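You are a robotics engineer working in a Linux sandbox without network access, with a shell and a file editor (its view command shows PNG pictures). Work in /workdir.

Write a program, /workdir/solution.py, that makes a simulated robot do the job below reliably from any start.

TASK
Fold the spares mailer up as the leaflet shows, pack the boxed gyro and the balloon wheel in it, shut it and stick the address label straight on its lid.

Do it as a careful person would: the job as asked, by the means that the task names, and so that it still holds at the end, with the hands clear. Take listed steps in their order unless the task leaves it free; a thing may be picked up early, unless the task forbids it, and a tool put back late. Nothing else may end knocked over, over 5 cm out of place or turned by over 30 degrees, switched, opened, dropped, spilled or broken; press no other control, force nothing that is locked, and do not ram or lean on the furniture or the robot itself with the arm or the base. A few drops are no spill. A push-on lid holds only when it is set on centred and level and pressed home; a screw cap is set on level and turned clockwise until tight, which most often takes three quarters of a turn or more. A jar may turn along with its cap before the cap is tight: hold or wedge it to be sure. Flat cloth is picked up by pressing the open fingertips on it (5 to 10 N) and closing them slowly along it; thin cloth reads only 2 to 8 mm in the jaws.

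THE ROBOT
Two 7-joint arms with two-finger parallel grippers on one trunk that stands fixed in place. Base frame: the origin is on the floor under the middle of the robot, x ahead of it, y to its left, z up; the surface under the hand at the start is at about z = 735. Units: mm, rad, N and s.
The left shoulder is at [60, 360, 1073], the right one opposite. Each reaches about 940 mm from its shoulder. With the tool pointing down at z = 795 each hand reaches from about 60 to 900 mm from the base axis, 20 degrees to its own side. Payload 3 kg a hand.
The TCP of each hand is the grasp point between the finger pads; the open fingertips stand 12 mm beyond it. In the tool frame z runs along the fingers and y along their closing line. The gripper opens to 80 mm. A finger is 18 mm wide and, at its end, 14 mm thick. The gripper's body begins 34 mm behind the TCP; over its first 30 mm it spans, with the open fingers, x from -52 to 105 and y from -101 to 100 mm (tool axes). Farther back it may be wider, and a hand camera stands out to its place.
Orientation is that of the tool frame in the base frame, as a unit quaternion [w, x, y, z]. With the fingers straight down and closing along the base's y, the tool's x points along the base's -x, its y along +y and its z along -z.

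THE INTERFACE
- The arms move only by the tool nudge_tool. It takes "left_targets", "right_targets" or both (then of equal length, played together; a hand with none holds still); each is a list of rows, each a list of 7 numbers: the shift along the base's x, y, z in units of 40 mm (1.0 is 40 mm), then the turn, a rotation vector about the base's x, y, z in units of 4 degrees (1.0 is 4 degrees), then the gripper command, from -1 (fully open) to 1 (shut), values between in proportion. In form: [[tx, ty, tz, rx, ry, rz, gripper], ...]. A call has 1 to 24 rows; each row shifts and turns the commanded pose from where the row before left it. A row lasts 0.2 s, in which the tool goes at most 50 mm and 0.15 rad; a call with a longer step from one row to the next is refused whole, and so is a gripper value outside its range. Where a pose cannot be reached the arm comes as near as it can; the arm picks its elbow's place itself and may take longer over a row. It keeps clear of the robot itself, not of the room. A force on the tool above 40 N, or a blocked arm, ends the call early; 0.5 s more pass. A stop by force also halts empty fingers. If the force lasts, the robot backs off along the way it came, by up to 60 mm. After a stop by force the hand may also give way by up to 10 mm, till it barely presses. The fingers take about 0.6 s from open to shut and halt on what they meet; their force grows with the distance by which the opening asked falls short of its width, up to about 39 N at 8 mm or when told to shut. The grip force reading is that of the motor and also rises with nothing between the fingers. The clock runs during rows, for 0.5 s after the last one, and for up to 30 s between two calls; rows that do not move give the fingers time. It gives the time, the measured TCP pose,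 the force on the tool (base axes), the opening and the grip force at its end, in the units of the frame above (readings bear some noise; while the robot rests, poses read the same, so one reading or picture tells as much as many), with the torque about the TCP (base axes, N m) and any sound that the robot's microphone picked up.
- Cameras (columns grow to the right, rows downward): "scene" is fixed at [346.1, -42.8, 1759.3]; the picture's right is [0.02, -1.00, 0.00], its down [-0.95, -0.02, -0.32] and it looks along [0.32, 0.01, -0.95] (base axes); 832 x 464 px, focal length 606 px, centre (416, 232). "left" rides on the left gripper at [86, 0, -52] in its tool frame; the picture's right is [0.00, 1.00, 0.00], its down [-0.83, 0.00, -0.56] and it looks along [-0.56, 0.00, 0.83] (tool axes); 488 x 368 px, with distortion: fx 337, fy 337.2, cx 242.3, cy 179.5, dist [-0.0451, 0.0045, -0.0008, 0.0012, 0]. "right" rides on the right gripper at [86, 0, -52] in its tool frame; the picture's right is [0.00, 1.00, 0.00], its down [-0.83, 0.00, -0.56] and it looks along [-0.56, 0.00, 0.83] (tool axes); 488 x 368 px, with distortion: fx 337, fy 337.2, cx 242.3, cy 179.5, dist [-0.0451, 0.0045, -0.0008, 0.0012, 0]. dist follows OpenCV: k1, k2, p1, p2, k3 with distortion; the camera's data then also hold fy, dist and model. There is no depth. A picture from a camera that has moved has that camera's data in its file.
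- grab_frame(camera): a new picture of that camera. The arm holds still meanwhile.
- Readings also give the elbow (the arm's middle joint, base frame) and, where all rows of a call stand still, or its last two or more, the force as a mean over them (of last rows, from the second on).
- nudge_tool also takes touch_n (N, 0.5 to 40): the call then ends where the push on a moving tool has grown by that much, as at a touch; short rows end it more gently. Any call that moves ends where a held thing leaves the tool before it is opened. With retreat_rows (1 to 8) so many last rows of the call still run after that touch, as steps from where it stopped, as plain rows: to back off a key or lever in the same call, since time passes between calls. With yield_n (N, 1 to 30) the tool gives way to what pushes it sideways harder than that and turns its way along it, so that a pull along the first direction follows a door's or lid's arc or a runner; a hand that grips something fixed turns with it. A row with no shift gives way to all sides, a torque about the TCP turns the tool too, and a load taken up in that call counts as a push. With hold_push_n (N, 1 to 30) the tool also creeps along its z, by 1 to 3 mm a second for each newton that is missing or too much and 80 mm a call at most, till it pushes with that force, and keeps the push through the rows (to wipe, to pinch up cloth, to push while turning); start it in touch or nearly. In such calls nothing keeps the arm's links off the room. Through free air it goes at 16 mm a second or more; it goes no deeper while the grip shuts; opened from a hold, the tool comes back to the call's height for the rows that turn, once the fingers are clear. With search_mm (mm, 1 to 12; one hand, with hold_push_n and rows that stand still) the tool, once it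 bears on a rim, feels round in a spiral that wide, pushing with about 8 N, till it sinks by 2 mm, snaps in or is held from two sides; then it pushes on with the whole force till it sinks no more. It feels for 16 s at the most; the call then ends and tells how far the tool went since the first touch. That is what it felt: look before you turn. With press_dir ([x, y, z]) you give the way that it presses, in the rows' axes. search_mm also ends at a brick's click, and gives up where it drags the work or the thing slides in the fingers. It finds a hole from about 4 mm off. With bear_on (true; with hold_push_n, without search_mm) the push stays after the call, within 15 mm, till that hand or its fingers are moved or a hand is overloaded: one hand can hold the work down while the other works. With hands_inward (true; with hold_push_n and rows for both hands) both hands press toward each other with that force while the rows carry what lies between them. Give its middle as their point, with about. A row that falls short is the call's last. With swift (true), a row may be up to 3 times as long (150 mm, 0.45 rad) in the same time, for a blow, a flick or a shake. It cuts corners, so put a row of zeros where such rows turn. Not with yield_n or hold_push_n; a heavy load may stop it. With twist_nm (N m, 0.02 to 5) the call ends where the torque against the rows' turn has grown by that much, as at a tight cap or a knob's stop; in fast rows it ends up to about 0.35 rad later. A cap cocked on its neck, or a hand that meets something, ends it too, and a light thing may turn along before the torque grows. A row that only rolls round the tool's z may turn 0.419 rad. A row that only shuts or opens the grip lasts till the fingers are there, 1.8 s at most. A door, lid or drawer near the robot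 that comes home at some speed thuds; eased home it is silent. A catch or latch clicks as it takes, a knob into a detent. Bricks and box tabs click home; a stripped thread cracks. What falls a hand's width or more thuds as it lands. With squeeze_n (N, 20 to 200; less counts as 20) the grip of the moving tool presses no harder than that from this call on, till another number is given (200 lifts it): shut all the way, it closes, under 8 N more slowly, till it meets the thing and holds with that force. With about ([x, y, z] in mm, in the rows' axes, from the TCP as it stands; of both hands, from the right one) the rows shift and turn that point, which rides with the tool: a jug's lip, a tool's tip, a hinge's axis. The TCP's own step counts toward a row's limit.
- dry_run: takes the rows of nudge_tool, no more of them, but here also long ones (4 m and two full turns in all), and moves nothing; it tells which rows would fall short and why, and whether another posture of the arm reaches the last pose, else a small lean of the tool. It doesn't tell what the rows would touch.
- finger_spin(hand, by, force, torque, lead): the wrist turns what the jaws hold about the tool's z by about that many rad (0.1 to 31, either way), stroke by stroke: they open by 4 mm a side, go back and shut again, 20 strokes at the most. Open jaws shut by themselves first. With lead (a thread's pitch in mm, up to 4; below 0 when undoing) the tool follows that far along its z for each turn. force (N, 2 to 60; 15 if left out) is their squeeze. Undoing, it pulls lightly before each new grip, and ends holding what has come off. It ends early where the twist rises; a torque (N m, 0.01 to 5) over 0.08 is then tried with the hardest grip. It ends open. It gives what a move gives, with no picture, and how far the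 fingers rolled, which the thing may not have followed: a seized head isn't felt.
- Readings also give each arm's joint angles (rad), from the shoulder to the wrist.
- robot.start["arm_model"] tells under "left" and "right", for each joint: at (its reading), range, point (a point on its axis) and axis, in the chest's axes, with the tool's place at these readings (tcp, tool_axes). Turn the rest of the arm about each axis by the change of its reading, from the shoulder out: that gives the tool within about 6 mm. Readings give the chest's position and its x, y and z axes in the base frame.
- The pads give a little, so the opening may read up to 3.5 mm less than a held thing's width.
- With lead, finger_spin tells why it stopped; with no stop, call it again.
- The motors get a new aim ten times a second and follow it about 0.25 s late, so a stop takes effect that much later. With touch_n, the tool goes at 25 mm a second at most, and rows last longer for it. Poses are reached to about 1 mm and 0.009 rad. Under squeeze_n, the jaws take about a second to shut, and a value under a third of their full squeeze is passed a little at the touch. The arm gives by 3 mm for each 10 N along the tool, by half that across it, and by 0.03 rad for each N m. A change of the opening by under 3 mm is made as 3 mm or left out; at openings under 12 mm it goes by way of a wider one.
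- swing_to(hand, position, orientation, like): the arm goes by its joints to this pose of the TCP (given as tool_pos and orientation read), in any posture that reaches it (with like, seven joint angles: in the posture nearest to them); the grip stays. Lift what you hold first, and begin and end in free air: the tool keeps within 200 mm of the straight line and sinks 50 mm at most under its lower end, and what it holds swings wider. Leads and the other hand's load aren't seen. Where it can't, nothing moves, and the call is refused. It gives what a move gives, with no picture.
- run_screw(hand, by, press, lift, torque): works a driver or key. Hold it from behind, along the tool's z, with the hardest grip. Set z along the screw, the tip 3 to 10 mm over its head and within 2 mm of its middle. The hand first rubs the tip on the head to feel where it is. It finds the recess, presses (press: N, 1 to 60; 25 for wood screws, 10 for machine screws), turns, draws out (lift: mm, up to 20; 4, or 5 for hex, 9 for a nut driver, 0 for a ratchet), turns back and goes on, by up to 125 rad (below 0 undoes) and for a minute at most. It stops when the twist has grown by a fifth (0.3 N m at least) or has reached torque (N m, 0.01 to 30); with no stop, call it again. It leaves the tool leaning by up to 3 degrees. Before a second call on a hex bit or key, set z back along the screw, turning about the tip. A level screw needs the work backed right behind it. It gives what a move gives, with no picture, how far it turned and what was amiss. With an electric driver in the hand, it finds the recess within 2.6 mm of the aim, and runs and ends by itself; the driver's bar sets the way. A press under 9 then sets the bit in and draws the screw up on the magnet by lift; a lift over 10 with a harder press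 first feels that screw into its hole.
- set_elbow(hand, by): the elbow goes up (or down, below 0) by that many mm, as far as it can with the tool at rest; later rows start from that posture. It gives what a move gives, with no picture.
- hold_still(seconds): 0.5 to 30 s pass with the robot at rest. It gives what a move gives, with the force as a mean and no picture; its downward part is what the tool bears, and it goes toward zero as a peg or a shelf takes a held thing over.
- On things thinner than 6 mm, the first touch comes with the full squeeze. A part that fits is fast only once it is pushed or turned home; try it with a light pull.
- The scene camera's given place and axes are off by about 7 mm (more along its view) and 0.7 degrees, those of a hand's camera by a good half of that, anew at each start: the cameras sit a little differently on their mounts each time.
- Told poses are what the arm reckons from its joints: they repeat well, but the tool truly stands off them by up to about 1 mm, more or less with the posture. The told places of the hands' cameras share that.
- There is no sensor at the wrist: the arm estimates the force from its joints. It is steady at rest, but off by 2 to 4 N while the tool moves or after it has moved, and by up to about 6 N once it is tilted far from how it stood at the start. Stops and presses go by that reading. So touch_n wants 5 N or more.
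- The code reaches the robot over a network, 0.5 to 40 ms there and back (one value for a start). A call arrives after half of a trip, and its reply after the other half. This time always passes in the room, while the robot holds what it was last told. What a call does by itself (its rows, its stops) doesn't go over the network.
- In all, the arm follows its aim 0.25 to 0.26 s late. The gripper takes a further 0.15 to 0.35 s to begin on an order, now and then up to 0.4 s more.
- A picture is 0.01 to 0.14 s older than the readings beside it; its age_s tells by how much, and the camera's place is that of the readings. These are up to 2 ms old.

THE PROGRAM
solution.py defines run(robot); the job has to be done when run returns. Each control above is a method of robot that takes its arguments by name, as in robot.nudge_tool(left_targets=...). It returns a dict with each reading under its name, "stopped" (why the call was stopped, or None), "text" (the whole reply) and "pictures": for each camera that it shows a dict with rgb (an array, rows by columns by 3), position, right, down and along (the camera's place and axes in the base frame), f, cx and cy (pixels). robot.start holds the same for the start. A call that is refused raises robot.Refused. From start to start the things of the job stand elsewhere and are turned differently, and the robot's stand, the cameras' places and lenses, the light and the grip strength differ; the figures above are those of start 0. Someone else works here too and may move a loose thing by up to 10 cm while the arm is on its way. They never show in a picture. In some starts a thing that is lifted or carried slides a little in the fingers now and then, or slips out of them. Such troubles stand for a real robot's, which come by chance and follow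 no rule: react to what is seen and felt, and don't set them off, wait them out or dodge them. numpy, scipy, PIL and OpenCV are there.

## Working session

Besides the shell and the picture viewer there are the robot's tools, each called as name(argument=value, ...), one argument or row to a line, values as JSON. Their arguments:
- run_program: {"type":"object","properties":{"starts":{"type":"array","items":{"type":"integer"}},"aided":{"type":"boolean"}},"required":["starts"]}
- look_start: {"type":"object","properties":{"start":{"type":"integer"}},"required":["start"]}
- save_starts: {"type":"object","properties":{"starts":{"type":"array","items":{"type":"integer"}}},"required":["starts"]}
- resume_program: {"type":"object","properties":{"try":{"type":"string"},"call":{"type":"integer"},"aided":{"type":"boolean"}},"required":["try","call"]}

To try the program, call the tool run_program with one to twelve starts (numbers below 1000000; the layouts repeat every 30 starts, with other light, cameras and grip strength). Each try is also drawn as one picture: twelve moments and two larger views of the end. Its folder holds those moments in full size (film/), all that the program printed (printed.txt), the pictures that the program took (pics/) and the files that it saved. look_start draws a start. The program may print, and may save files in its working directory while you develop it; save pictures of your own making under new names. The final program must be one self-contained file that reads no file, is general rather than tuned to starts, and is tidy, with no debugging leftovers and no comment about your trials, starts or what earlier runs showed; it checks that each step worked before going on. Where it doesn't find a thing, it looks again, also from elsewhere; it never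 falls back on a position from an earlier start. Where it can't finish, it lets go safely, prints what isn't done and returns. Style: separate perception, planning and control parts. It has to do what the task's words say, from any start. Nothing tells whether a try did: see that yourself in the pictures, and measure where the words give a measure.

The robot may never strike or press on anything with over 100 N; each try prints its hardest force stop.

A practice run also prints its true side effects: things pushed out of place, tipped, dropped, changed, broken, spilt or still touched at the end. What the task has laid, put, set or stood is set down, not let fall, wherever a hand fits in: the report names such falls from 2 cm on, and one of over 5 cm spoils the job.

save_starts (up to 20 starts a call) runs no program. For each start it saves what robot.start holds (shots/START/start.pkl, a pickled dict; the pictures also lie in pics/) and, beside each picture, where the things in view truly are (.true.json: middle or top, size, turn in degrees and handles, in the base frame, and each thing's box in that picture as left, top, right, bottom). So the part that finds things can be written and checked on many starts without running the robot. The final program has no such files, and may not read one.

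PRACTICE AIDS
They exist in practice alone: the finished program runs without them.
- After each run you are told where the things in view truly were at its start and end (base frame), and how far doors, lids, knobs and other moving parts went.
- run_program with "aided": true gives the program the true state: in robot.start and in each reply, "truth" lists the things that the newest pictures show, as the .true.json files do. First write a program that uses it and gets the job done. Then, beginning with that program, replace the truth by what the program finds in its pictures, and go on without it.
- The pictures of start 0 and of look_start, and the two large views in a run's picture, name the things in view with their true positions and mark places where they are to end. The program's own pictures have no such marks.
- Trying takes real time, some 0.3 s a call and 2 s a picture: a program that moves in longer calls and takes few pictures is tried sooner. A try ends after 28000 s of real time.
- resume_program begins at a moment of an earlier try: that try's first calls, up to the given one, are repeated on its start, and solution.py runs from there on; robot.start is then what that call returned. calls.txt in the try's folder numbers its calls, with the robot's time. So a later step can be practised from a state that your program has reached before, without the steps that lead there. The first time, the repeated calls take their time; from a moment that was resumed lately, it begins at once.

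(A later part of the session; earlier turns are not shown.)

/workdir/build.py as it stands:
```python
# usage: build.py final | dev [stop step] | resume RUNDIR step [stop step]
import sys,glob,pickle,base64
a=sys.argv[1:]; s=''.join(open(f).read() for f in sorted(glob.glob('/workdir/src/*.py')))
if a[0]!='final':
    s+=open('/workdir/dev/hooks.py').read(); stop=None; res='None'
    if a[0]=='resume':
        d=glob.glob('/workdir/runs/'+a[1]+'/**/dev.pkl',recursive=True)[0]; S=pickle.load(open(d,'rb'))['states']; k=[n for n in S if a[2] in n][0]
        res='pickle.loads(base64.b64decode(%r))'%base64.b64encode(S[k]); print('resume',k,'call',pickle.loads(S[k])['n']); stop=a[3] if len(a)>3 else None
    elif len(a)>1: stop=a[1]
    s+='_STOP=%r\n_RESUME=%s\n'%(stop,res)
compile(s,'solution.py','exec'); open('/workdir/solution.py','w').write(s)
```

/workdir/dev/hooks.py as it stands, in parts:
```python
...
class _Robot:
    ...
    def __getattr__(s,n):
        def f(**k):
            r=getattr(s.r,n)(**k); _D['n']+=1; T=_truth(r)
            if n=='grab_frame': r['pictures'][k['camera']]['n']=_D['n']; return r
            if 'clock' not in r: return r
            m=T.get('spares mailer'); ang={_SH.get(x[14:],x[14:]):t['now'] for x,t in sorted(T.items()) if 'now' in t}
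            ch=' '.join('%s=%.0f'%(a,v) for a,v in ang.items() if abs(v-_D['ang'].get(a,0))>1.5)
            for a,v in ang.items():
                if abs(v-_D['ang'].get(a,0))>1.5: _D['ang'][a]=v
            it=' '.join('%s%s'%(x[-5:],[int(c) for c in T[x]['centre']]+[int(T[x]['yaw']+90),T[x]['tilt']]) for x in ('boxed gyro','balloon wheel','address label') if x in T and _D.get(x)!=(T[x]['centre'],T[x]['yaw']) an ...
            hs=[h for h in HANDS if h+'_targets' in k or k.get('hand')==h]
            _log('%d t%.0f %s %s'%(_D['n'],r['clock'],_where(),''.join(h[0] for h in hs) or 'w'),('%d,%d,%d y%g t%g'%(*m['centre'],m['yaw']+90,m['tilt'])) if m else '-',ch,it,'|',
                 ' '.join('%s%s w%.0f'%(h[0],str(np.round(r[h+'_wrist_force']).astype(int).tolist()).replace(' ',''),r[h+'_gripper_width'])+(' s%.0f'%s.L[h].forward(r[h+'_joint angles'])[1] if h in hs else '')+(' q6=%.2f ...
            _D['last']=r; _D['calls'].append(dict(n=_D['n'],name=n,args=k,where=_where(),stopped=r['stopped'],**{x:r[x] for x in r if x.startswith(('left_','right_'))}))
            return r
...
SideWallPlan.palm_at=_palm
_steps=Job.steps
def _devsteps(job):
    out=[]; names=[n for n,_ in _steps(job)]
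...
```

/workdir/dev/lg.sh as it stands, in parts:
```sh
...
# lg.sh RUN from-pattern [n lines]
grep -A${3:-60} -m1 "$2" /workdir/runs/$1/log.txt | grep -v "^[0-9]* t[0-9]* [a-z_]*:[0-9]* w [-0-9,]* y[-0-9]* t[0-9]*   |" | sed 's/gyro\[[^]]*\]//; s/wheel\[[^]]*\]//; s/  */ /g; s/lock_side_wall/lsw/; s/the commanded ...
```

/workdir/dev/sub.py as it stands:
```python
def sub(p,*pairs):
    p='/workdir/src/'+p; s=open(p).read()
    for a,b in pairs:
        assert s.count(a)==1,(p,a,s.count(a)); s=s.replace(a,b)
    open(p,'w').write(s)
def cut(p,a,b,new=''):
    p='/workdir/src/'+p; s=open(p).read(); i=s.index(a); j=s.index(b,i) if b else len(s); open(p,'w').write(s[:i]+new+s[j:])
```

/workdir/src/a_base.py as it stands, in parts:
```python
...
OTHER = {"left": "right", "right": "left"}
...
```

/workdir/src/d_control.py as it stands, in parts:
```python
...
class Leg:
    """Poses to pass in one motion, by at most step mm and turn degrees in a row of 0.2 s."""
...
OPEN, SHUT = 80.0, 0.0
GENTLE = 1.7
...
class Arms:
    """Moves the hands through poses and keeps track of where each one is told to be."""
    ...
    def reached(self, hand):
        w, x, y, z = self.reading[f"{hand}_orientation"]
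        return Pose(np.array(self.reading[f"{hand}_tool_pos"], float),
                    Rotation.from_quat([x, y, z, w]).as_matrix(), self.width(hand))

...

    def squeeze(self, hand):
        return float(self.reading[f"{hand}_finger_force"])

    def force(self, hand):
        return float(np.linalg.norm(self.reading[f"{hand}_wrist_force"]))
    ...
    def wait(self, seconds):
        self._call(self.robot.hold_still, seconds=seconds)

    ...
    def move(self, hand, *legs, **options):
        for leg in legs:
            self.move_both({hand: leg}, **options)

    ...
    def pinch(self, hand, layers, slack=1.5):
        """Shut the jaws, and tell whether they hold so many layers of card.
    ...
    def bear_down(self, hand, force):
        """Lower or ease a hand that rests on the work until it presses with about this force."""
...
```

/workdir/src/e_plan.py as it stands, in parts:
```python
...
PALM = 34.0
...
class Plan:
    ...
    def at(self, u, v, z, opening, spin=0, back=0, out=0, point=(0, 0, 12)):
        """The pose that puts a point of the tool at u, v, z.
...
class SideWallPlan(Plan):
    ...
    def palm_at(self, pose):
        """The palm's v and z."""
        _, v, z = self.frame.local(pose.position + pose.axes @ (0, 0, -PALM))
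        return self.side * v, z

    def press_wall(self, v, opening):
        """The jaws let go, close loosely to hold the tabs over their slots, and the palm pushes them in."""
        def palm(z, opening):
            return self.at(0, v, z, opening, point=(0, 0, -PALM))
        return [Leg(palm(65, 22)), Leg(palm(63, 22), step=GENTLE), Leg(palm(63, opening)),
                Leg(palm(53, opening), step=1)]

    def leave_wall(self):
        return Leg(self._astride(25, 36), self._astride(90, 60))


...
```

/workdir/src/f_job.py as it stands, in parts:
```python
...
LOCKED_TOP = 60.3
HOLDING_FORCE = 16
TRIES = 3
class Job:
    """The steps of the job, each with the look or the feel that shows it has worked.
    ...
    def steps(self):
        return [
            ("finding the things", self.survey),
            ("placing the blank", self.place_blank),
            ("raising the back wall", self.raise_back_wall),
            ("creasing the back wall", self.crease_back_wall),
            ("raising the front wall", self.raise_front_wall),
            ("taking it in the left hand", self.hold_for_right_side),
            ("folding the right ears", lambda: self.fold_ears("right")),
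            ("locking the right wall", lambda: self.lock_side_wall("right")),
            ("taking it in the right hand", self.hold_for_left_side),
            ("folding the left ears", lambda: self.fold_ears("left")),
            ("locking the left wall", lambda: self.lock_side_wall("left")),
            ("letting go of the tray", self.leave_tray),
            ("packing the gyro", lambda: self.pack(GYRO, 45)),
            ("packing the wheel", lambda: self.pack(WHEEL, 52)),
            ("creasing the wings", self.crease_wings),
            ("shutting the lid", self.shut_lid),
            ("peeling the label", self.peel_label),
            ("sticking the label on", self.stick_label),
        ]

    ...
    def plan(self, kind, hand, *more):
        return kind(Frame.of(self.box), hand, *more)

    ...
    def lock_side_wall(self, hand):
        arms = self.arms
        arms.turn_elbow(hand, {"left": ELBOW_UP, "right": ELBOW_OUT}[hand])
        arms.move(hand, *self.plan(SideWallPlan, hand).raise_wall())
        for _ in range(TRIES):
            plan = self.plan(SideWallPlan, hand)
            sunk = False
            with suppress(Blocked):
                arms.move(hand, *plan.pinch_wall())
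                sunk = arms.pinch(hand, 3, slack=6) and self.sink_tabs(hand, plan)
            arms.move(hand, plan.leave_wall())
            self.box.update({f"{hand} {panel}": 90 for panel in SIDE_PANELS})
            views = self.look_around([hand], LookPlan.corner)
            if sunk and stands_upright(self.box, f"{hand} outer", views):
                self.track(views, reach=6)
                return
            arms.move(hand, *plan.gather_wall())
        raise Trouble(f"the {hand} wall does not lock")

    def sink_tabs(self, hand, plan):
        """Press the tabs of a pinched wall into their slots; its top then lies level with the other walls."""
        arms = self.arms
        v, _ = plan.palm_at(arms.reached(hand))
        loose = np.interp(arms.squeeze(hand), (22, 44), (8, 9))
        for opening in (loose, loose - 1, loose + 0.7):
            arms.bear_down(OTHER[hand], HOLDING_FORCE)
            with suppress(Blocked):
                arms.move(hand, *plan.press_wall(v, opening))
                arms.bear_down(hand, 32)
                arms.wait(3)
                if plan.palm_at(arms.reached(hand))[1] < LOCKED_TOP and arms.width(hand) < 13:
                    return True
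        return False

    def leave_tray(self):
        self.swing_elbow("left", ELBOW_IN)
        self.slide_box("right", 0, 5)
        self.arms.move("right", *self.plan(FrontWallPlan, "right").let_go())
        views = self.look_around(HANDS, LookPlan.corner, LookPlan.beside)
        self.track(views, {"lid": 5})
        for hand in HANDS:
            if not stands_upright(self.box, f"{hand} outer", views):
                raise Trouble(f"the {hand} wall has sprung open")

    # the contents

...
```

```bash
cd /workdir; sed -n '/== locking the right/,$p' runs/075_start6/log.txt | sed 's/gyro\[[^]]*\]//; s/wheel\[[^]]*\]//; s/  */ /g; s/lock_side_wall/lsw/; s/the commanded po.*//' | cut -c1-175 | tail -n +7 | head -60
```

```text
120 t217 lsw:3 r 540,-122,748 y0 t0 Ri=35 Ro=61 Rt=10 | l[0,3,12] w3 r[2,-4,0] w0 s70 right joints allow a turn about the tool's z of: [2.443, -4.363] stops so far: 1, the har
121 t220 lsw:3 r 540,-123,748 y0 t0 Ro=72 | l[-1,3,15] w3 r[1,-3,1] w80 s70 right joints allow a turn about the tool's z of: [2.443, -4.363] stops so far: 1, the hardest at 40
122 t222 lsw:3 r 540,-123,748 y0 t0 Ri=69 Ro=90 Rt=17 | l[0,2,14] w3 r[3,-1,1] w60 s70 right joints allow a turn about the tool's z of: [2.618, -4.538] stops so far: 1, the ha
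123 t224 lsw:8 r 540,-123,748 y0 t0 lid=-22 Ri=80 | l[0,1,13] w3 r[1,-2,0] w56 s69 right joints allow a turn about the tool's z of: [2.618, -4.538] stops so far: 1, the hardes
124 t226 lsw:8 r 541,-122,749 y0 t0 RFe=90 Ri=134 Rt=14 | l[0,-1,0] w3 r[1,1,0] w31 s60 right joints allow a turn about the tool's z of: [2.269, -4.712] stops so far: 1, the h
125 t227 lsw:8 l 541,-122,748 y0 t0 | l[0,1,12] w3 s15 r[2,0,-1] w31 left joints allow a turn about the tool's z of: [3.491, -3.491] stops so far: 1, the hardest at 40 N 
126 t228 lsw:8 r 540,-122,748 y0 t0 | l[-1,1,13] w3 r[3,0,0] w31 s60 right joints allow a turn about the tool's z of: [2.269, -4.712] stops so far: 1, the hardest at 40 N 
127 t230 lsw:8 r 540,-124,748 y0 t0 Rt=24 | l[1,-2,10] w3 r[-1,2,5] w22 s56 right joints allow a turn about the tool's z of: [2.094, -4.712] stops so far: 1, the hardest at 40
128 t231 lsw:8 r 540,-124,748 y0 t0 Ri=128 Rt=44 | l[0,-4,10] w3 r[0,2,2] w13 s56 right joints allow a turn about the tool's z of: [2.094, -4.712] stops so far: 1, the hardest
129 t232 lsw:9 r 540,-124,748 y0 t0 Ri=126 Rt=49 | l[0,-4,10] w3 r[0,1,2] w11 s56 right joints allow a turn about the tool's z of: [2.094, -4.712] stops so far: 1, the hardest
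130 t234 lsw:9 w 540,-124,748 y0 t0 Ri=123 Rt=57 | l[0,-3,10] w3 r[1,-2,0] w9 stops so far: 1, the hardest at 40 N 
 PALM right o90.5 t56.6 i122.6 tab v91.30 z2.30 palm v95.3 z64.3 w8.9 ff22.1 fz0
131 t234 lsw:9 l 540,-124,748 y0 t0 | l[-2,-2,14] w3 s16 r[1,-2,0] w9 left joints allow a turn about the tool's z of: [3.491, -3.491] stops so far: 1, the hardest at 40 N 
132 t236 lsw:9 r 540,-124,748 y0 t0 Rt=48 | l[-2,-2,14] w3 r[1,1,0] w22 s56 right joints allow a turn about the tool's z of: [2.094, -4.712] stops so far: 1, the hardest at 40
133 t237 lsw:9 r 540,-124,748 y0 t0 Rt=46 | l[-2,-2,13] w3 r[0,1,1] w22 s57 right joints allow a turn about the tool's z of: [2.094, -4.712] stops so far: 1, the hardest at 40
134 t238 lsw:9 r 540,-124,749 y0 t0 Rt=55 | l[0,-2,13] w3 r[1,-1,0] w10 s57 right joints allow a turn about the tool's z of: [2.094, -4.712] stops so far: 1, the hardest at 40
135 t241 lsw:9 r 540,-124,748 y0 t0 Ri=118 Rt=61 | l[1,-3,12] w3 r[-4,-6,23] w10 s56 right joints allow a turn about the tool's z of: [0.873, -4.712] stops so far: 1, the hard
136 t242 lsw:9 r 540,-124,748 y0 t0 Ri=110 Rt=69 | l[1,-2,12] w3 r[-6,-6,28] w10 s56 right joints allow a turn about the tool's z of: [0.873, -4.712] stops so far: 1, the hard
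137 t242 lsw:9 r 540,-124,748 y0 t0 | l[1,-3,12] w3 r[-7,-7,31] w10 s56 right joints allow a turn about the tool's z of: [0.873, -4.712] stops so far: 1, the hardest at 40 N 
138 t246 lsw:9 w 540,-124,748 y0 t0 | l[1,-2,12] w3 r[-6,-6,31] w10 stops so far: 1, the hardest at 40 N 
 PALM right o89.9 t69.3 i109.4 tab v90.09 z1.00 palm v94.6 z61.1 w10.4 ff7.1 fz31
139 t247 lsw:9 l 540,-124,748 y0 t0 | l[-1,0,17] w3 s15 r[-6,-6,30] w10 left joints allow a turn about the tool's z of: [3.491, -3.491] stops so far: 1, the hardest at 40 N 
140 t248 lsw:9 r 540,-124,748 y0 t0 Ri=113 Rt=58 | l[-3,2,20] w3 r[-1,0,1] w23 s56 right joints allow a turn about the tool's z of: [2.094, -4.712] stops so far: 1, the hardes
141 t249 lsw:9 r 540,-124,748 y0 t0 | l[-2,1,18] w3 r[0,0,1] w23 s56 right joints allow a turn about the tool's z of: [2.094, -4.712] stops so far: 1, the hardest at 40 N 
142 t251 lsw:9 r 540,-124,749 y0 t0 Ri=120 | l[-2,0,18] w3 r[1,-4,0] w9 s56 right joints allow a turn about the tool's z of: [2.094, -4.712] stops so far: 1, the hardest at 40
143 t253 lsw:9 r 540,-124,748 y0 t0 Ri=119 Rt=61 | l[-1,0,17] w3 r[-4,-8,21] w9 s56 right joints allow a turn about the tool's z of: [0.873, -4.712] stops so far: 1, the harde
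144 t254 lsw:9 r 540,-124,748 y0 t0 Ri=111 Rt=69 | l[0,0,16] w3 r[-6,-9,31] w9 s57 right joints allow a turn about the tool's z of: [0.873, -4.712] stops so far: 1, the hardes
145 t258 lsw:9 w 540,-124,748 y0 t0 Ri=109 Rt=71 | l[1,0,16] w3 r[-5,-9,30] w9 stops so far: 1, the hardest at 40 N 
 PALM right o90.0 t71.3 i108.8 tab v91.47 z0.74 palm v94.9 z61.0 w9.2 ff12.9 fz30
146 t259 lsw:9 r 540,-124,748 y0 t0 Rt=58 | l[0,0,16] w3 r[0,0,0] w23 s56 right joints allow a turn about the tool's z of: [2.094, -4.712] stops so far: 1, the hardest at 40 N
147 t260 lsw:9 r 540,-124,748 y0 t0 Ri=111 | l[0,0,17] w3 r[1,0,0] w23 s56 right joints allow a turn about the tool's z of: [2.094, -4.712] stops so far: 1, the hardest at 40 
148 t262 lsw:9 r 540,-124,749 y0 t0 Ri=120 | l[0,0,0] w3 r[0,-1,0] w9 s56 right joints allow a turn about the tool's z of: [2.094, -4.712] stops so far: 1, the hardest at 40 N
149 t264 lsw:9 l 540,-124,749 y0 t0 | l[-3,3,17] w3 s15 r[1,-1,-1] w9 left joints allow a turn about the tool's z of: [3.491, -3.491] stops so far: 1, the hardest at 40 N 
150 t265 lsw:9 r 540,-124,748 y0 t0 | l[-2,3,16] w3 r[-2,-3,3] w9 s56 right joints allow a turn about the tool's z of: [2.094, -4.712] stops so far: 1, the hardest at 40 N 
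151 t267 lsw:9 r 540,-124,748 y0 t0 Rt=60 | l[-1,2,15] w3 r[-6,-7,27] w9 s56 right joints allow a turn about the tool's z of: [0.873, -4.712] stops so far: 1, the hardest at 4
152 t268 lsw:9 r 540,-124,748 y0 t0 | l[-1,3,15] w3 r[-5,-7,27] w9 s56 right joints allow a turn about the tool's z of: [0.873, -4.712] stops so far: 1, the hardest at 40 N 
153 t269 lsw:9 r 540,-124,748 y0 t0 Ri=117 Rt=63 | l[-1,2,16] w3 r[-6,-8,30] w9 s56 right joints allow a turn about the tool's z of: [0.873, -4.712] stops so far: 1, the harde
154 t272 lsw:9 w 541,-124,748 y0 t0 Ri=115 Rt=65 | l[-1,2,15] w3 r[-6,-8,30] w9 stops so far: 1, the hardest at 40 N 
 PALM right o90.3 t64.9 i114.9 tab v91.44 z1.44 palm v95.1 z61.6 w8.9 ff22.5 fz30
155 t274 lsw:10 r 540,-126,749 y0 t0 Ri=78 Ro=52 Rt=38 | l[1,0,17] w3 r[2,-2,-1] w60 s56 right joints allow a turn about the tool's z of: [1.571, -4.712] stops so far: 1, the 
156 t276 lsw:12 r 540,-126,748 y0 t0 | l[0,3,18] w3 r[1,-1,0] w80 s62 right joints allow a turn about the tool's z of: [2.443, -3.84] stops so far: 1, the hardest at 40 N 
157 t277 lsw:12 w 540,-126,749 y0 t0 | l[1,0,16] w3 r[2,-1,1] w80 stops so far: 1, the hardest at 40 N 
159 t280 lsw:16 r 540,-126,749 y0 t0 | l[0,1,18] w3 r[1,-2,1] w80 s78 right joints allow a turn about the tool's z of: [2.967, -4.014] stops so far: 1, the hardest at 40 N 
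160 t283 lsw:16 r 541,-125,748 y0 t0 Ro=88 | l[0,-1,17] w3 r[0,-4,0] w60 s59 right joints allow a turn about the tool's z of: [2.618, -4.538] stops so far: 1, the hardest at 4
161 t284 lsw:8 r 541,-125,748 y0 t0 | l[0,0,18] w3 r[0,-3,0] w55 s55 right joints allow a turn about the tool's z of: [2.618, -4.538] stops so far: 1, the hardest at 40 N 
162 t286 lsw:8 r 542,-123,748 y1 t0 Ri=101 Rt=51 | l[-1,4,19] w3 r[2,-2,3] w31 s44 right joints allow a turn about the tool's z of: [2.269, -4.712] stops so far: 1, the hardes
163 t288 lsw:8 r 541,-124,748 y0 t0 Ri=111 Rt=54 | l[0,3,20] w3 r[-1,-1,1] w23 s41 right joints allow a turn about the tool's z of: [2.094, -4.712] stops so far: 1, the hardes
164 t289 lsw:8 r 541,-124,749 y0 t0 Ri=121 Ro=90 Rt=58 | l[0,2,19] w3 r[0,-1,0] w9 s40 right joints allow a turn about the tool's z of: [2.094, -4.712] stops so far: 1, the ha
165 t290 lsw:9 r 541,-124,749 y0 t0 | l[0,2,19] w3 r[0,-1,0] w9 s40 right joints allow a turn about the tool's z of: [2.094, -4.712] stops so far: 1, the hardest at 40 N 
 PALM right o90.5 t58.6 i120.9 tab v91.48 z2.09 palm v95.2 z63.5 w8.9 ff22.4 fz-0
166 t291 lsw:9 l 541,-124,749 y0 t0 | l[1,0,16] w3 s15 r[-1,-1,0] w9 left joints allow a turn about the tool's z of: [3.491, -3.491] stops so far: 1, the hardest at 40 N 
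167 t292 lsw:9 r 541,-124,748 y0 t0 Ri=115 Rt=56 | l[0,0,16] w3 r[0,0,0] w22 s41 right joints allow a turn about the tool's z of: [2.094, -4.712] stops so far: 1, the hardest 
168 t293 lsw:9 r 541,-124,748 y0 t0 | l[0,0,16] w3 r[0,0,1] w22 s41 right joints allow a turn about the tool's z of: [2.094, -4.712] stops so far: 1, the hardest at 40 N 
169 t294 lsw:9 r 541,-124,749 y0 t0 Ri=120 Rt=59 | l[0,0,16] w3 r[0,2,0] w9 s41 right joints allow a turn about the tool's z of: [2.094, -4.712] stops so far: 1, the hardest a
170 t296 lsw:9 r 541,-124,748 y0 t0 Ri=115 Rt=65 | l[1,-2,15] w3 r[-6,-3,25] w9 s41 right joints allow a turn about the tool's z of: [2.094, -4.712] stops so far: 1, the harde
171 t297 lsw:9 r 541,-124,748 y0 t0 Ri=112 Rt=68 | l[1,-1,15] w3 r[-6,-3,28] w9 s40 right joints allow a turn about the tool's z of: [2.094, -4.712] stops so far: 1, the harde
172 t298 lsw:9 r 541,-124,748 y0 t0 Ri=109 Rt=71 | l[1,-1,15] w3 r[-7,-3,31] w9 s40 right joints allow a turn about the tool's z of: [2.094, -4.712] stops so far: 1, the harde
173 t302 lsw:9 w 541,-124,748 y0 t0 Ri=105 Rt=75 | l[1,-1,15] w3 r[-6,-3,31] w9 stops so far: 1, the hardest at 40 N 
 PALM right o89.8 t75.4 i104.8 tab v91.44 z0.29 palm v95.4 z60.5 w9.2 ff13.7 fz31
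174 t303 lsw:9 r 541,-124,748 y0 t0 Ri=108 Rt=63 | l[0,0,17] w3 r[1,-2,-1] w23 s40 right joints allow a turn about the tool's z of: [2.094, -4.712] stops so far: 1, the hardes
```

```bash
cd /workdir/dev; cat > e1.py <<'E'
from sub import *
sub('d_control.py',('''    def squeeze(self, hand):
        return float(self.reading[f"{hand}_finger_force"])

''',''))
cut('e_plan.py','    def press_wall(','    def leave_wall(','''    def pinched_wall(self, v, z):
        return Leg(self.at(0, v, z, SHUT, point=(0, 0, -PALM)), step=GENTLE)

    def sweep_tabs(self, v):
        """With the palm on the wall's top, one finger sweeps the tabs over their slots."""
        def palm(z, out):
            return self.at(0, v, z, 36, out=out, point=(0, -13, -PALM))
        return [Leg(palm(66, 15), step=10), Leg(palm(54, 15), step=1),
                Leg(palm(51, 0), palm(51, -8), step=GENTLE, turn=1.5),
                Leg(palm(51, -20), step=GENTLE, turn=0.8), Leg(palm(50, -1), step=GENTLE, turn=3)]

    def ease_off(self, v):
        return Leg(self.at(0, v, 64, 36, point=(0, -13, -PALM)), self.at(0, v, 64, 22, point=(0, 0, -PALM)), step=3)

''')
cut('f_job.py','    def sink_tabs(','    def leave_tray(','''    def sink_tabs(self, hand, plan):
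        """Work the tabs of a rolled wall into their slots; its top then lies level with the other walls.

        The wall has given way at one or the other of its two top creases. In the one case its tabs
        go in when it is pushed down between the jaws, in the other when they are swept over the slots.
        """
        arms = self.arms
        for _ in range(TRIES):
            if not arms.pinch(hand, 3, slack=6):
                return False
            v, _ = plan.palm_at(arms.reached(hand))
            arms.bear_down(OTHER[hand], HOLDING_FORCE)
            with suppress(Blocked):
                arms.move(hand, plan.pinched_wall(v, 54), squeeze_n=20)
                arms.bear_down(hand, 32)
                arms.wait(3)
            with suppress(Blocked):
                arms.move(hand, *plan.sweep_tabs(v), squeeze_n=200)
                arms.bear_down(hand, 30)
                arms.wait(2)
                if plan.palm_at(arms.reached(hand))[1] < LOCKED_TOP:
                    return True
            arms.move(hand, plan.ease_off(v))
        return False

''')
sub('f_job.py',('sunk = arms.pinch(hand, 3, slack=6) and self.sink_tabs(hand, plan)','sunk = self.sink_tabs(hand, plan)'))
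E
python3 e1.py; rm e1.py; cd ..
python3 - <<'E'
p='/workdir/dev/hooks.py'; s=open(p).read()
s=s.replace("('left_','right_','stopped','truth','tru')","('left','right','stop','tru')")
s=s.replace("_steps=Job.steps\n",'''_wt=Arms.wait
def _wait(s,t):
    _wt(s,t); f=sys._getframe(1)
    if f.f_code.co_name=='sink_tabs' and t==3: f.f_locals['plan'].palm_at(s.reached(f.f_locals['hand']))
Arms.wait=_wait
_steps=Job.steps
''')
open(p,'w').write(s)
E
python3 build.py resume 073_start6 "locking the right" "taking it in the right hand"
```

```text
resume locking the right wall call 114
```

resume_program(
  try="073_start6",
  call=114,
  aided=true,
)

```text
start 6: the program ran to its end; ended at 269 s after 36 calls; force stops 0; side effects: none; picture: runs/076_start6/film.png
truly, at the start (base frame, mm): spares mailer middle [572.0, -120.0, 748.0], turned -90.0 degrees; boxed gyro middle [692.0, 196.0, 755.0], turned 37.0 degrees; spares mailer inside top [576.0, -120.0, 750.0], turned -90.0 degrees; balloon wheel middle [517.0, 231.0, 755.0], turned -177.0 degrees; address label middle [658.0, -465.0, 822.0], turned -90.0 degrees; spares mailer right front ear middle [488.0, -240.0, 748.0], turned to -0.0 degrees (shut 90.0, open 0.0); spares mailer right outer wall middle [572.0, -248.0, 748.0], turned to 0.0 degrees (shut 90.0, open 0.0); spares mailer right wall top middle [572.0, -280.0, 748.0], turned to -0.0 degrees (shut 90.0, open 0.0); spares mailer right inner wall middle [572.0, -312.0, 748.0], turned to -0.0 degrees (shut 90.0, open 0.0); spares mailer right back ear middle [656.0, -240.0, 748.0], turned to 0.0 degrees (shut 90.0, open 0.0); spares mailer front wall middle [487.0, -120.0, 748.0], turned to 0.0 degrees (shut 90.0, open 0.0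); spares mailer back wall middle [658.0, -120.0, 748.0], turned to -0.0 degrees (shut 90.0, open 0.0); black project board middle [655.0, -120.0, 741.0], turned -90.0 degrees; spares mailer left inner wall middle [572.0, 72.0, 748.0], turned to -0.0 degrees (shut 90.0, open 0.0); spares mailer left wall top middle [572.0, 40.0, 748.0], turned to -0.0 degrees (shut 90.0, open 0.0); spares mailer right lid wing middle [742.0, -228.0, 748.0], turned to 0.0 degrees (shut 90.0, open 0.0)
truly, at the end (base frame, mm): spares mailer middle [521.0, -125.0, 748.0], turned -90.0 degrees; boxed gyro middle [692.0, 196.0, 755.0], turned 37.0 degrees; spares mailer inside top [525.0, -125.0, 750.0], turned -90.0 degrees; balloon wheel middle [517.0, 231.0, 755.0], turned -177.0 degrees; address label middle [658.0, -465.0, 822.0], turned -90.0 degrees; spares mailer right lid wing middle [600.0, -233.0, 858.0], turned to 0.0 degrees (shut 90.0, open 0.0); spares mailer left lid wing middle [600.0, -17.0, 858.0], turned to 1.2 degrees (shut 90.0, open 0.0); spares mailer tuck flap middle [632.0, -125.0, 930.0], turned to -1.2 degrees (shut 90.0, open 0.0); spares mailer lid middle [599.0, -125.0, 857.0], turned to -22.9 degrees (shut 90.0, open 0.0); spares mailer right wall top middle [521.0, -220.0, 806.0], turned to 93.5 degrees (shut 90.0, open 0.0); spares mailer left front ear middle [465.0, -5.0, 776.0], turned to 0.0 degrees (shut 90.0, open 0.0); spares mailer front wall middle [464.0, -125.0, 777.0], turned to 89.7 degrees (shut 90.0, open 0.0); spares mailer right outer wall middle [521.0, -224.0, 778.0], turned to 89.5 degrees (shut 90.0, open 0.0); spares mailer right inner wall middle [521.0, -216.0, 778.0], turned to 85.8 degrees (shut 90.0, open 0.0); spares mailer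 back wall middle [578.0, -125.0, 778.0], turned to 89.6 degrees (shut 90.0, open 0.0); spares mailer left outer wall middle [521.0, 2.0, 749.0], turned to 0.1 degrees (shut 90.0, open 0.0)
truly, parts that move: spares mailer right front ear turns from 90 (shut) to 0 (open) degrees: -0 at the start, -0 to 93.7 on the way, 89.5 at the end; spares mailer right outer wall turns from 90 (shut) to 0 (open) degrees: 0 at the start, 0 to 90.5 on the way, 89.5 at the end; spares mailer right wall top turns from 90 (shut) to 0 (open) degrees: -0 at the start, -0 to 96.2 on the way, 93.5 at the end; spares mailer right inner wall turns from 90 (shut) to 0 (open) degrees: -0 at the start, -0 to 110.3 on the way, 85.8 at the end; spares mailer right back ear turns from 90 (shut) to 0 (open) degrees: 0 at the start, 0 to 90.1 on the way, 89.5 at the end; spares mailer front wall turns from 90 (shut) to 0 (open) degrees: 0 at the start, 0 to 91 on the way, 89.7 at the end; spares mailer back wall turns from 90 (shut) to 0 (open) degrees: -0 at the start, -0 to 90 on the way, 89.6 at the end; spares mailer left inner wall turns from 90 (shut) to 0 (open) degrees: -0 at the start, -0 to -0 on the way, 0 at the end
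Stopped while taking it in the right hand: dev stop.
Not done: taking it in the right hand, folding the left ears, locking the left wall, letting go of the tray, packing the gyro, packing the wheel, creasing the wings, shutting the lid, peeling the label, sticking the label on
```

```bash
cd /workdir; d=$(ls -d runs/0*_start6 | tail -1); sed -n '/== locking the right/,$p' $d/log.txt | sed 's/gyro\[[^]]*\]//; s/wheel\[[^]]*\]//; s/  */ /g; s/lock_side_wall/lsw/; s/the commanded po.*//' | cut -c1-150 | tail -n +7 | head -45
```

```text
120 t220 lsw:3 r 540,-122,748 y0 t0 Ri=50 Ro=90 Rt=32 | l[-1,2,10] w3 r[0,-4,3] w60 s70 
121 t221 lsw:8 r 540,-122,748 y0 t0 lid=-22 Rt=46 | l[0,1,10] w3 r[2,-2,2] w55 s69 
122 t224 lsw:8 r 540,-122,748 y0 t0 RFe=89 Ri=60 Ro=88 Rt=89 | l[0,0,10] w3 r[0,1,-1] w31 s61 
123 t225 lsw:8 r 540,-122,748 y0 t0 Ri=65 Rt=96 | l[0,0,10] w3 r[2,3,6] w23 s57 
124 t226 lsw:8 r 540,-124,748 y0 t0 Ri=81 Rt=85 | l[0,-2,11] w3 r[0,6,6] w18 s57 
125 t227 lsw:9 r 540,-124,748 y0 t0 Ri=84 Rt=83 | l[0,-2,11] w3 r[0,5,6] w18 s57 
126 t229 lsw:9 w 540,-124,748 y0 t0 Ri=92 Rt=77 | l[0,-2,10] w3 r[0,3,7] w16 
127 t230 lsw:9 w 540,-124,748 y0 t0 Ri=110 Ro=90 Rt=70 | l[0,-1,11] w3 r[-4,-2,11] w9 
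 PALM right o90.0 t69.7 i110.3 tab v91.43 z0.93 palm v95.2 z67.5 w9.2 ff21.4 fz11
128 t231 lsw:9 l 540,-124,748 y0 t0 | l[0,-1,12] w3 s15 r[-2,-3,8] w9 
129 t232 lsw:9 l 540,-124,748 y0 t0 | l[-2,0,18] w3 s15 r[-2,-3,8] w9 
130 t233 lsw:9 r 540,-124,748 y0 t0 Ri=98 Rt=82 | l[-1,0,17] w3 r[-5,-5,25] w9 s57 heard: click, click 
131 t234 lsw:9 r 540,-123,748 y0 t0 | l[-1,0,18] w3 r[-2,-4,26] w9 s57 
132 t235 lsw:9 r 540,-123,748 y0 t0 | l[-1,0,17] w3 r[-2,-4,26] w9 s57 
133 t236 lsw:9 r 540,-123,748 y0 t0 | l[-1,-1,17] w3 r[-4,-5,29] w9 s57 
134 t237 lsw:9 r 540,-123,748 y0 t0 | l[-1,0,17] w3 r[-4,-6,32] w9 s57 
135 t240 lsw:9 w 540,-123,748 y0 t0 Ri=95 Rt=85 | l[-1,0,17] w3 r[-4,-6,30] w9 
 PALM right o90.0 t85.1 i95.4 tab v91.55 z-0.90 palm v94.6 z59.5 w9.2 ff21.8 fz30
136 t241 lsw:9 r 540,-123,748 y0 t0 Ri=94 | l[-3,3,20] w3 r[0,-2,0] w36 s64 
137 t244 lsw:9 r 540,-123,748 y0 t0 | l[-1,0,17] w3 r[-4,-2,14] w36 s64 
138 t248 lsw:9 r 540,-123,748 y0 t0 Ri=88 Rt=92 | l[-1,-1,17] w3 r[-2,6,16] w38 s54 
139 t252 lsw:9 r 540,-127,748 y-1 t0 | l[2,-6,14] w3 r[-2,14,8] w39 s50 
140 t254 lsw:9 r 540,-127,748 y-1 t0 Ri=86 | l[2,-6,14] w3 r[0,9,17] w36 s57 
141 t255 lsw:9 r 540,-127,748 y-1 t0 | l[2,-6,13] w3 r[-4,7,28] w36 s57 
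142 t257 lsw:9 w 540,-127,748 y-1 t0 | l[2,-6,13] w3 r[-4,7,28] w36 
 PALM right o89.4 t93.5 i85.8 tab v90.26 z-1.84 palm v101.6 z58.8 w36.3 ff0.1 fz28
143 t259 lsw:10 r 540,-126,749 y0 t0 | l[1,-4,15] w3 r[0,-1,1] w60 s57 
144 t261 lsw:12 r 540,-126,749 y0 t0 | l[1,-4,15] w3 r[1,-1,1] w80 s62 
145 t262 lsw:12 w 540,-126,749 y0 t0 | l[1,-4,15] w3 r[1,-1,0] w80 
147 t264 give_up:4 l 521,-125,748 y0 t0 | l[0,-1,-1] w42 s15 r[2,-1,0] w80 
148 t267 give_up:5 l 521,-125,748 y0 t0 | l[-2,0,-2] w42 s8 r[2,-1,1] w80 
149 t268 give_up:4 r 521,-125,748 y0 t0 | l[-1,1,-2] w42 r[2,-1,1] w80 s62 
150 t269 give_up:5 r 521,-125,748 y0 t0 | l[-2,0,-2] w42 r[1,-2,0] w80 s63 
END {'B': 90.0, 'F': 90.9, 'RBe': 89.7, 'RFe': 89.4, 'Ri': 85.8, 'Ro': 90.0, 'Rt': 92.5, 'lid': -22.4} [([189.0, 293.0, 1365.0], [0.119, 0.234, 0.663,
```

```bash
cd /workdir; ls; wc -l src/*.py; cat src/d_control.py
```

```text
__pycache__
build.py
dev
mk.sh
pics
runs
shots
solution.py
src
start0
tmp
tools_mont.py
  212 src/a_base.py
  284 src/b_percep.py
  245 src/d_control.py
  571 src/e_plan.py
  514 src/f_job.py
 1826 total


# ------------------------------------------------------------------- control

class Slipped(Trouble):
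    """What a hand carried has left its fingers."""


class Blocked(Trouble):
    """A move ended early because the hand met something."""


class Pose(NamedTuple):
    position: np.ndarray
    axes: np.ndarray
    opening: float


class Leg:
    """Poses to pass in one motion, by at most step mm and turn degrees in a row of 0.2 s."""

    def __init__(self, *poses, step=45.0, turn=8.0):
        self.poses, self.step, self.turn = poses, step, turn

    def rows_between(self, a, b):
        turn = math.degrees(Rotation.from_matrix(b.axes @ a.axes.T).magnitude())
        shift = np.linalg.norm(b.position - a.position)
        return max(1, math.ceil(shift / self.step), math.ceil(turn / self.turn))


OPEN, SHUT = 80.0, 0.0
GENTLE = 1.7
STIFFNESS = 3.0


def between(a, b, count):
    turning = Slerp([0, 1], Rotation.from_matrix([a.axes, b.axes]))
    return [Pose(a.position + (b.position - a.position) * share, turning(share).as_matrix(), b.opening)
            for share in np.arange(1, count + 1) / count]


class Linkage:
    """One arm's joints. Its swivel is how far the elbow is turned outward from straight up."""

    def __init__(self, start, hand):
        self.model, self.side = start["arm_model"][hand], SIDE[hand]
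        self.chest = Frame(start["chest position"], np.array(start["chest axes"]).T)

    def forward(self, joints):
        """The tool's frame, the swivel and the elbow's place at these joint angles."""
        model, link, points = self.model, self.chest, []
        for point, axis, change in zip(np.array(model["point"]), np.array(model["axis"]),
                                       np.subtract(joints, model["at"])):
            points.append(link.point(point))
            link = link.hinged(point, Rotation.from_rotvec(axis * change).as_matrix())
        to_elbow, to_wrist = points[3] - points[1], points[5] - points[1]
        to_wrist /= np.linalg.norm(to_wrist)
        left = np.cross((0, 0, 1), to_wrist)
        swivel = math.atan2(self.side * to_elbow @ left, to_elbow @ np.cross(to_wrist, left))
        return link.moved(model["tcp"], np.array(model["tool_axes"]).T), math.degrees(swivel), points[3]

    def posture(self, pose, swivel):
        """The joint angles that reach a pose with this swivel."""
        def errors(joints):
            tool, reached, _ = self.forward(joints)
            return [*(tool.origin - pose.position) / 300, math.radians(reached - swivel),
                    *Rotation.from_matrix(tool.axes @ pose.axes.T).as_rotvec()]

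        low, high = np.array(self.model["range"]).T
        low[[1, 5]] = 0
        seeds = [(-swivel / 80, 0.7, swivel / 50, 2.1, -swivel / 50, 0.8, roll) for roll in (1.0, -0.5, -2.0)]
        return min((least_squares(errors, seed, bounds=(low, high), max_nfev=40) for seed in seeds),
                   key=lambda result: result.cost).x


class Arms:
    """Moves the hands through poses and keeps track of where each one is told to be."""

    ROWS_IN_A_CALL = 24
    JOLTS = 2

    def __init__(self, robot):
        self.robot, self.reading = robot, robot.start
        self.aim = {hand: self.reached(hand) for hand in HANDS}
        self.linkages = {hand: Linkage(robot.start, hand) for hand in HANDS}

    def reached(self, hand):
        w, x, y, z = self.reading[f"{hand}_orientation"]
        return Pose(np.array(self.reading[f"{hand}_tool_pos"], float),
                    Rotation.from_quat([x, y, z, w]).as_matrix(), self.width(hand))

    def width(self, hand):
        return float(self.reading[f"{hand}_gripper_width"])

    def force(self, hand):
        return float(np.linalg.norm(self.reading[f"{hand}_wrist_force"]))

    def swivel(self, hand):
        return self.linkages[hand].forward(self.reading[f"{hand}_joint angles"])[1]

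    def wait(self, seconds):
        self._call(self.robot.hold_still, seconds=seconds)

    def shoot(self, camera):
        return self.robot.grab_frame(camera=camera)["pictures"][camera]

    def move(self, hand, *legs, **options):
        for leg in legs:
            self.move_both({hand: leg}, **options)

    def move_both(self, legs, carrying=False, **options):
        """Run one leg for each hand named; they pass their poses at the same moments.

        Card meets a finger with a jolt now and then, which stops the arm. The leg then goes on gently.
        """
        paths, count, jolts_left = self._paths(legs), self.ROWS_IN_A_CALL, self.JOLTS
        while any(paths.values()):
            why = self._play({hand: path[:count] for hand, path in paths.items()}, options)
            if not why:
                paths = {hand: path[count:] for hand, path in paths.items()}
                continue
            if "left the tool" in why:
                if carrying:
                    raise Slipped("it slipped out of the fingers")
            elif "touch_n" in options and "blocked" not in why:
                return
            elif "force" in why and jolts_left:
                jolts_left -= 1
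            else:
                raise Blocked(why.split(";")[0])
            row = re.search(r"row (\d+)", why)
            done = int(row.group(1)) - 1 if row else count
            paths = {hand: path[min(done, len(path) - 1):] for hand, path in paths.items()}
            eased = self._paths({hand: Leg(*path[:2], step=GENTLE) for hand, path in paths.items()})
            paths = {hand: eased[hand] + path[2:] for hand, path in paths.items()}

    def grip(self, hand, opening, **options):
        self.move(hand, Leg(self.aim[hand]._replace(opening=opening)), **options)

    def pinch(self, hand, layers, slack=1.5):
        """Shut the jaws, and tell whether they hold so many layers of card.

        They are slow against springy card and may halt early on it, so they get time and new runs.
        """
        def gap():
            return self.width(hand) - layers * CARD

        for again in (False, True, True):
            if again:
                self.grip(hand, self.width(hand) + 6)
            self.grip(hand, SHUT)
            for _ in range(4):
                if gap() < 1.5:
                    return gap() > -2.3
                self.wait(1)
        return gap() < slack

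    def lift(self, hand, height):
        pose = self.aim[hand]
        self.move(hand, Leg(pose._replace(position=np.maximum(pose.position, (-np.inf, -np.inf, height))), step=20))

    def turn_elbow(self, hand, swivel):
        """With the tool at rest, raise or lower an elbow that is already turned outward."""
        linkage = self.linkages[hand]
        _, now, elbow = linkage.forward(self.reading[f"{hand}_joint angles"])
        _, _, wanted = linkage.forward(linkage.posture(self.aim[hand], swivel))
        if now > 5 and abs(swivel - now) > 6:
            self._call(self.robot.set_elbow, hand=hand, by=float(wanted[2] - elbow[2]))
            self._settle(hand)

    def bear_down(self, hand, force):
        """Lower or ease a hand that rests on the work until it presses with about this force."""
        for _ in range(5):
            missing = force - self.reading[f"{hand}_wrist_force"][2]
            if abs(missing) < 3:
                return
            pose, sink = self.aim[hand], np.clip(missing / STIFFNESS, -6, 4)
            self.move(hand, Leg(pose._replace(position=pose.position - (0, 0, sink)), step=GENTLE))

    def swing(self, hand, pose, swivel):
        """Go to a pose in free air by the joints."""
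        posture = self.linkages[hand].posture(pose, swivel).tolist()
        x, y, z, w = Rotation.from_matrix(pose.axes).as_quat().tolist()
        self._call(self.robot.swing_to, hand=hand, position=pose.position.tolist(),
                   orientation=[w, x, y, z], like=posture)
        self._settle(hand)

    def _settle(self, hand):
        self._take_over(hand)
        if self.reading["stopped"]:
            raise Trouble(f"the {hand} arm {self.reading['stopped'].split(';')[0]}")

    def _call(self, control, **arguments):
        try:
            self.reading = control(**arguments)
        except self.robot.Refused as refusal:
            raise Trouble(f"a move was refused: {refusal}") from refusal

    def _take_over(self, hand):
        self.aim[hand] = self.reached(hand)._replace(opening=self.aim[hand].opening)

    def _rows(self, hand, poses):
        rows = []
        for a, b in zip([self.aim[hand]] + poses, poses):
            turn = np.degrees(Rotation.from_matrix(b.axes @ a.axes.T).as_rotvec())
            rows.append([*((b.position - a.position) / 40).tolist(), *(turn / 4).tolist(),
                         float(np.clip(1 - b.opening / 40, -1, 1))])
        return rows

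    def _paths(self, legs):
        """The pose of each row, for each hand."""
        paths = {hand: [self.aim[hand]] for hand in legs}
        for poses in zip(*(leg.poses for leg in legs.values())):
            targets = dict(zip(legs, poses))
            count = max(legs[hand].rows_between(paths[hand][-1], targets[hand]) for hand in legs)
            for hand, path in paths.items():
                path += between(path[-1], targets[hand], count)
        return {hand: path[1:] for hand, path in paths.items()}

    def _play(self, paths, options):
        """Make one call; returns why it was stopped, or None."""
        rows = {f"{hand}_targets": self._rows(hand, poses) for hand, poses in paths.items()}
        self._call(self.robot.nudge_tool, **rows, **options)
        self.aim.update({hand: poses[-1] for hand, poses in paths.items()})
        why = self.reading["stopped"]
        if why:
            resting = {hand: self.aim[hand] for hand in HANDS if hand not in paths}
            for hand in HANDS:
                self._take_over(hand)
            self._resume_holding(resting)
        else:
            self._check_arrival(paths)
        return why

    def _resume_holding(self, resting):
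        """A stop relaxes both arms, so a hand that was holding the work down has to press again."""
        for hand, pose in resting.items():
            if np.linalg.norm(pose.position - self.aim[hand].position) > 1.5:
                self.move(hand, Leg(pose, step=GENTLE))

    def _check_arrival(self, hands):
        for hand in hands:
            if np.linalg.norm(self.reached(hand).position - self.aim[hand].position) > 28:
                self._take_over(hand)
                raise Trouble(f"the {hand} hand fell short of its pose")
```

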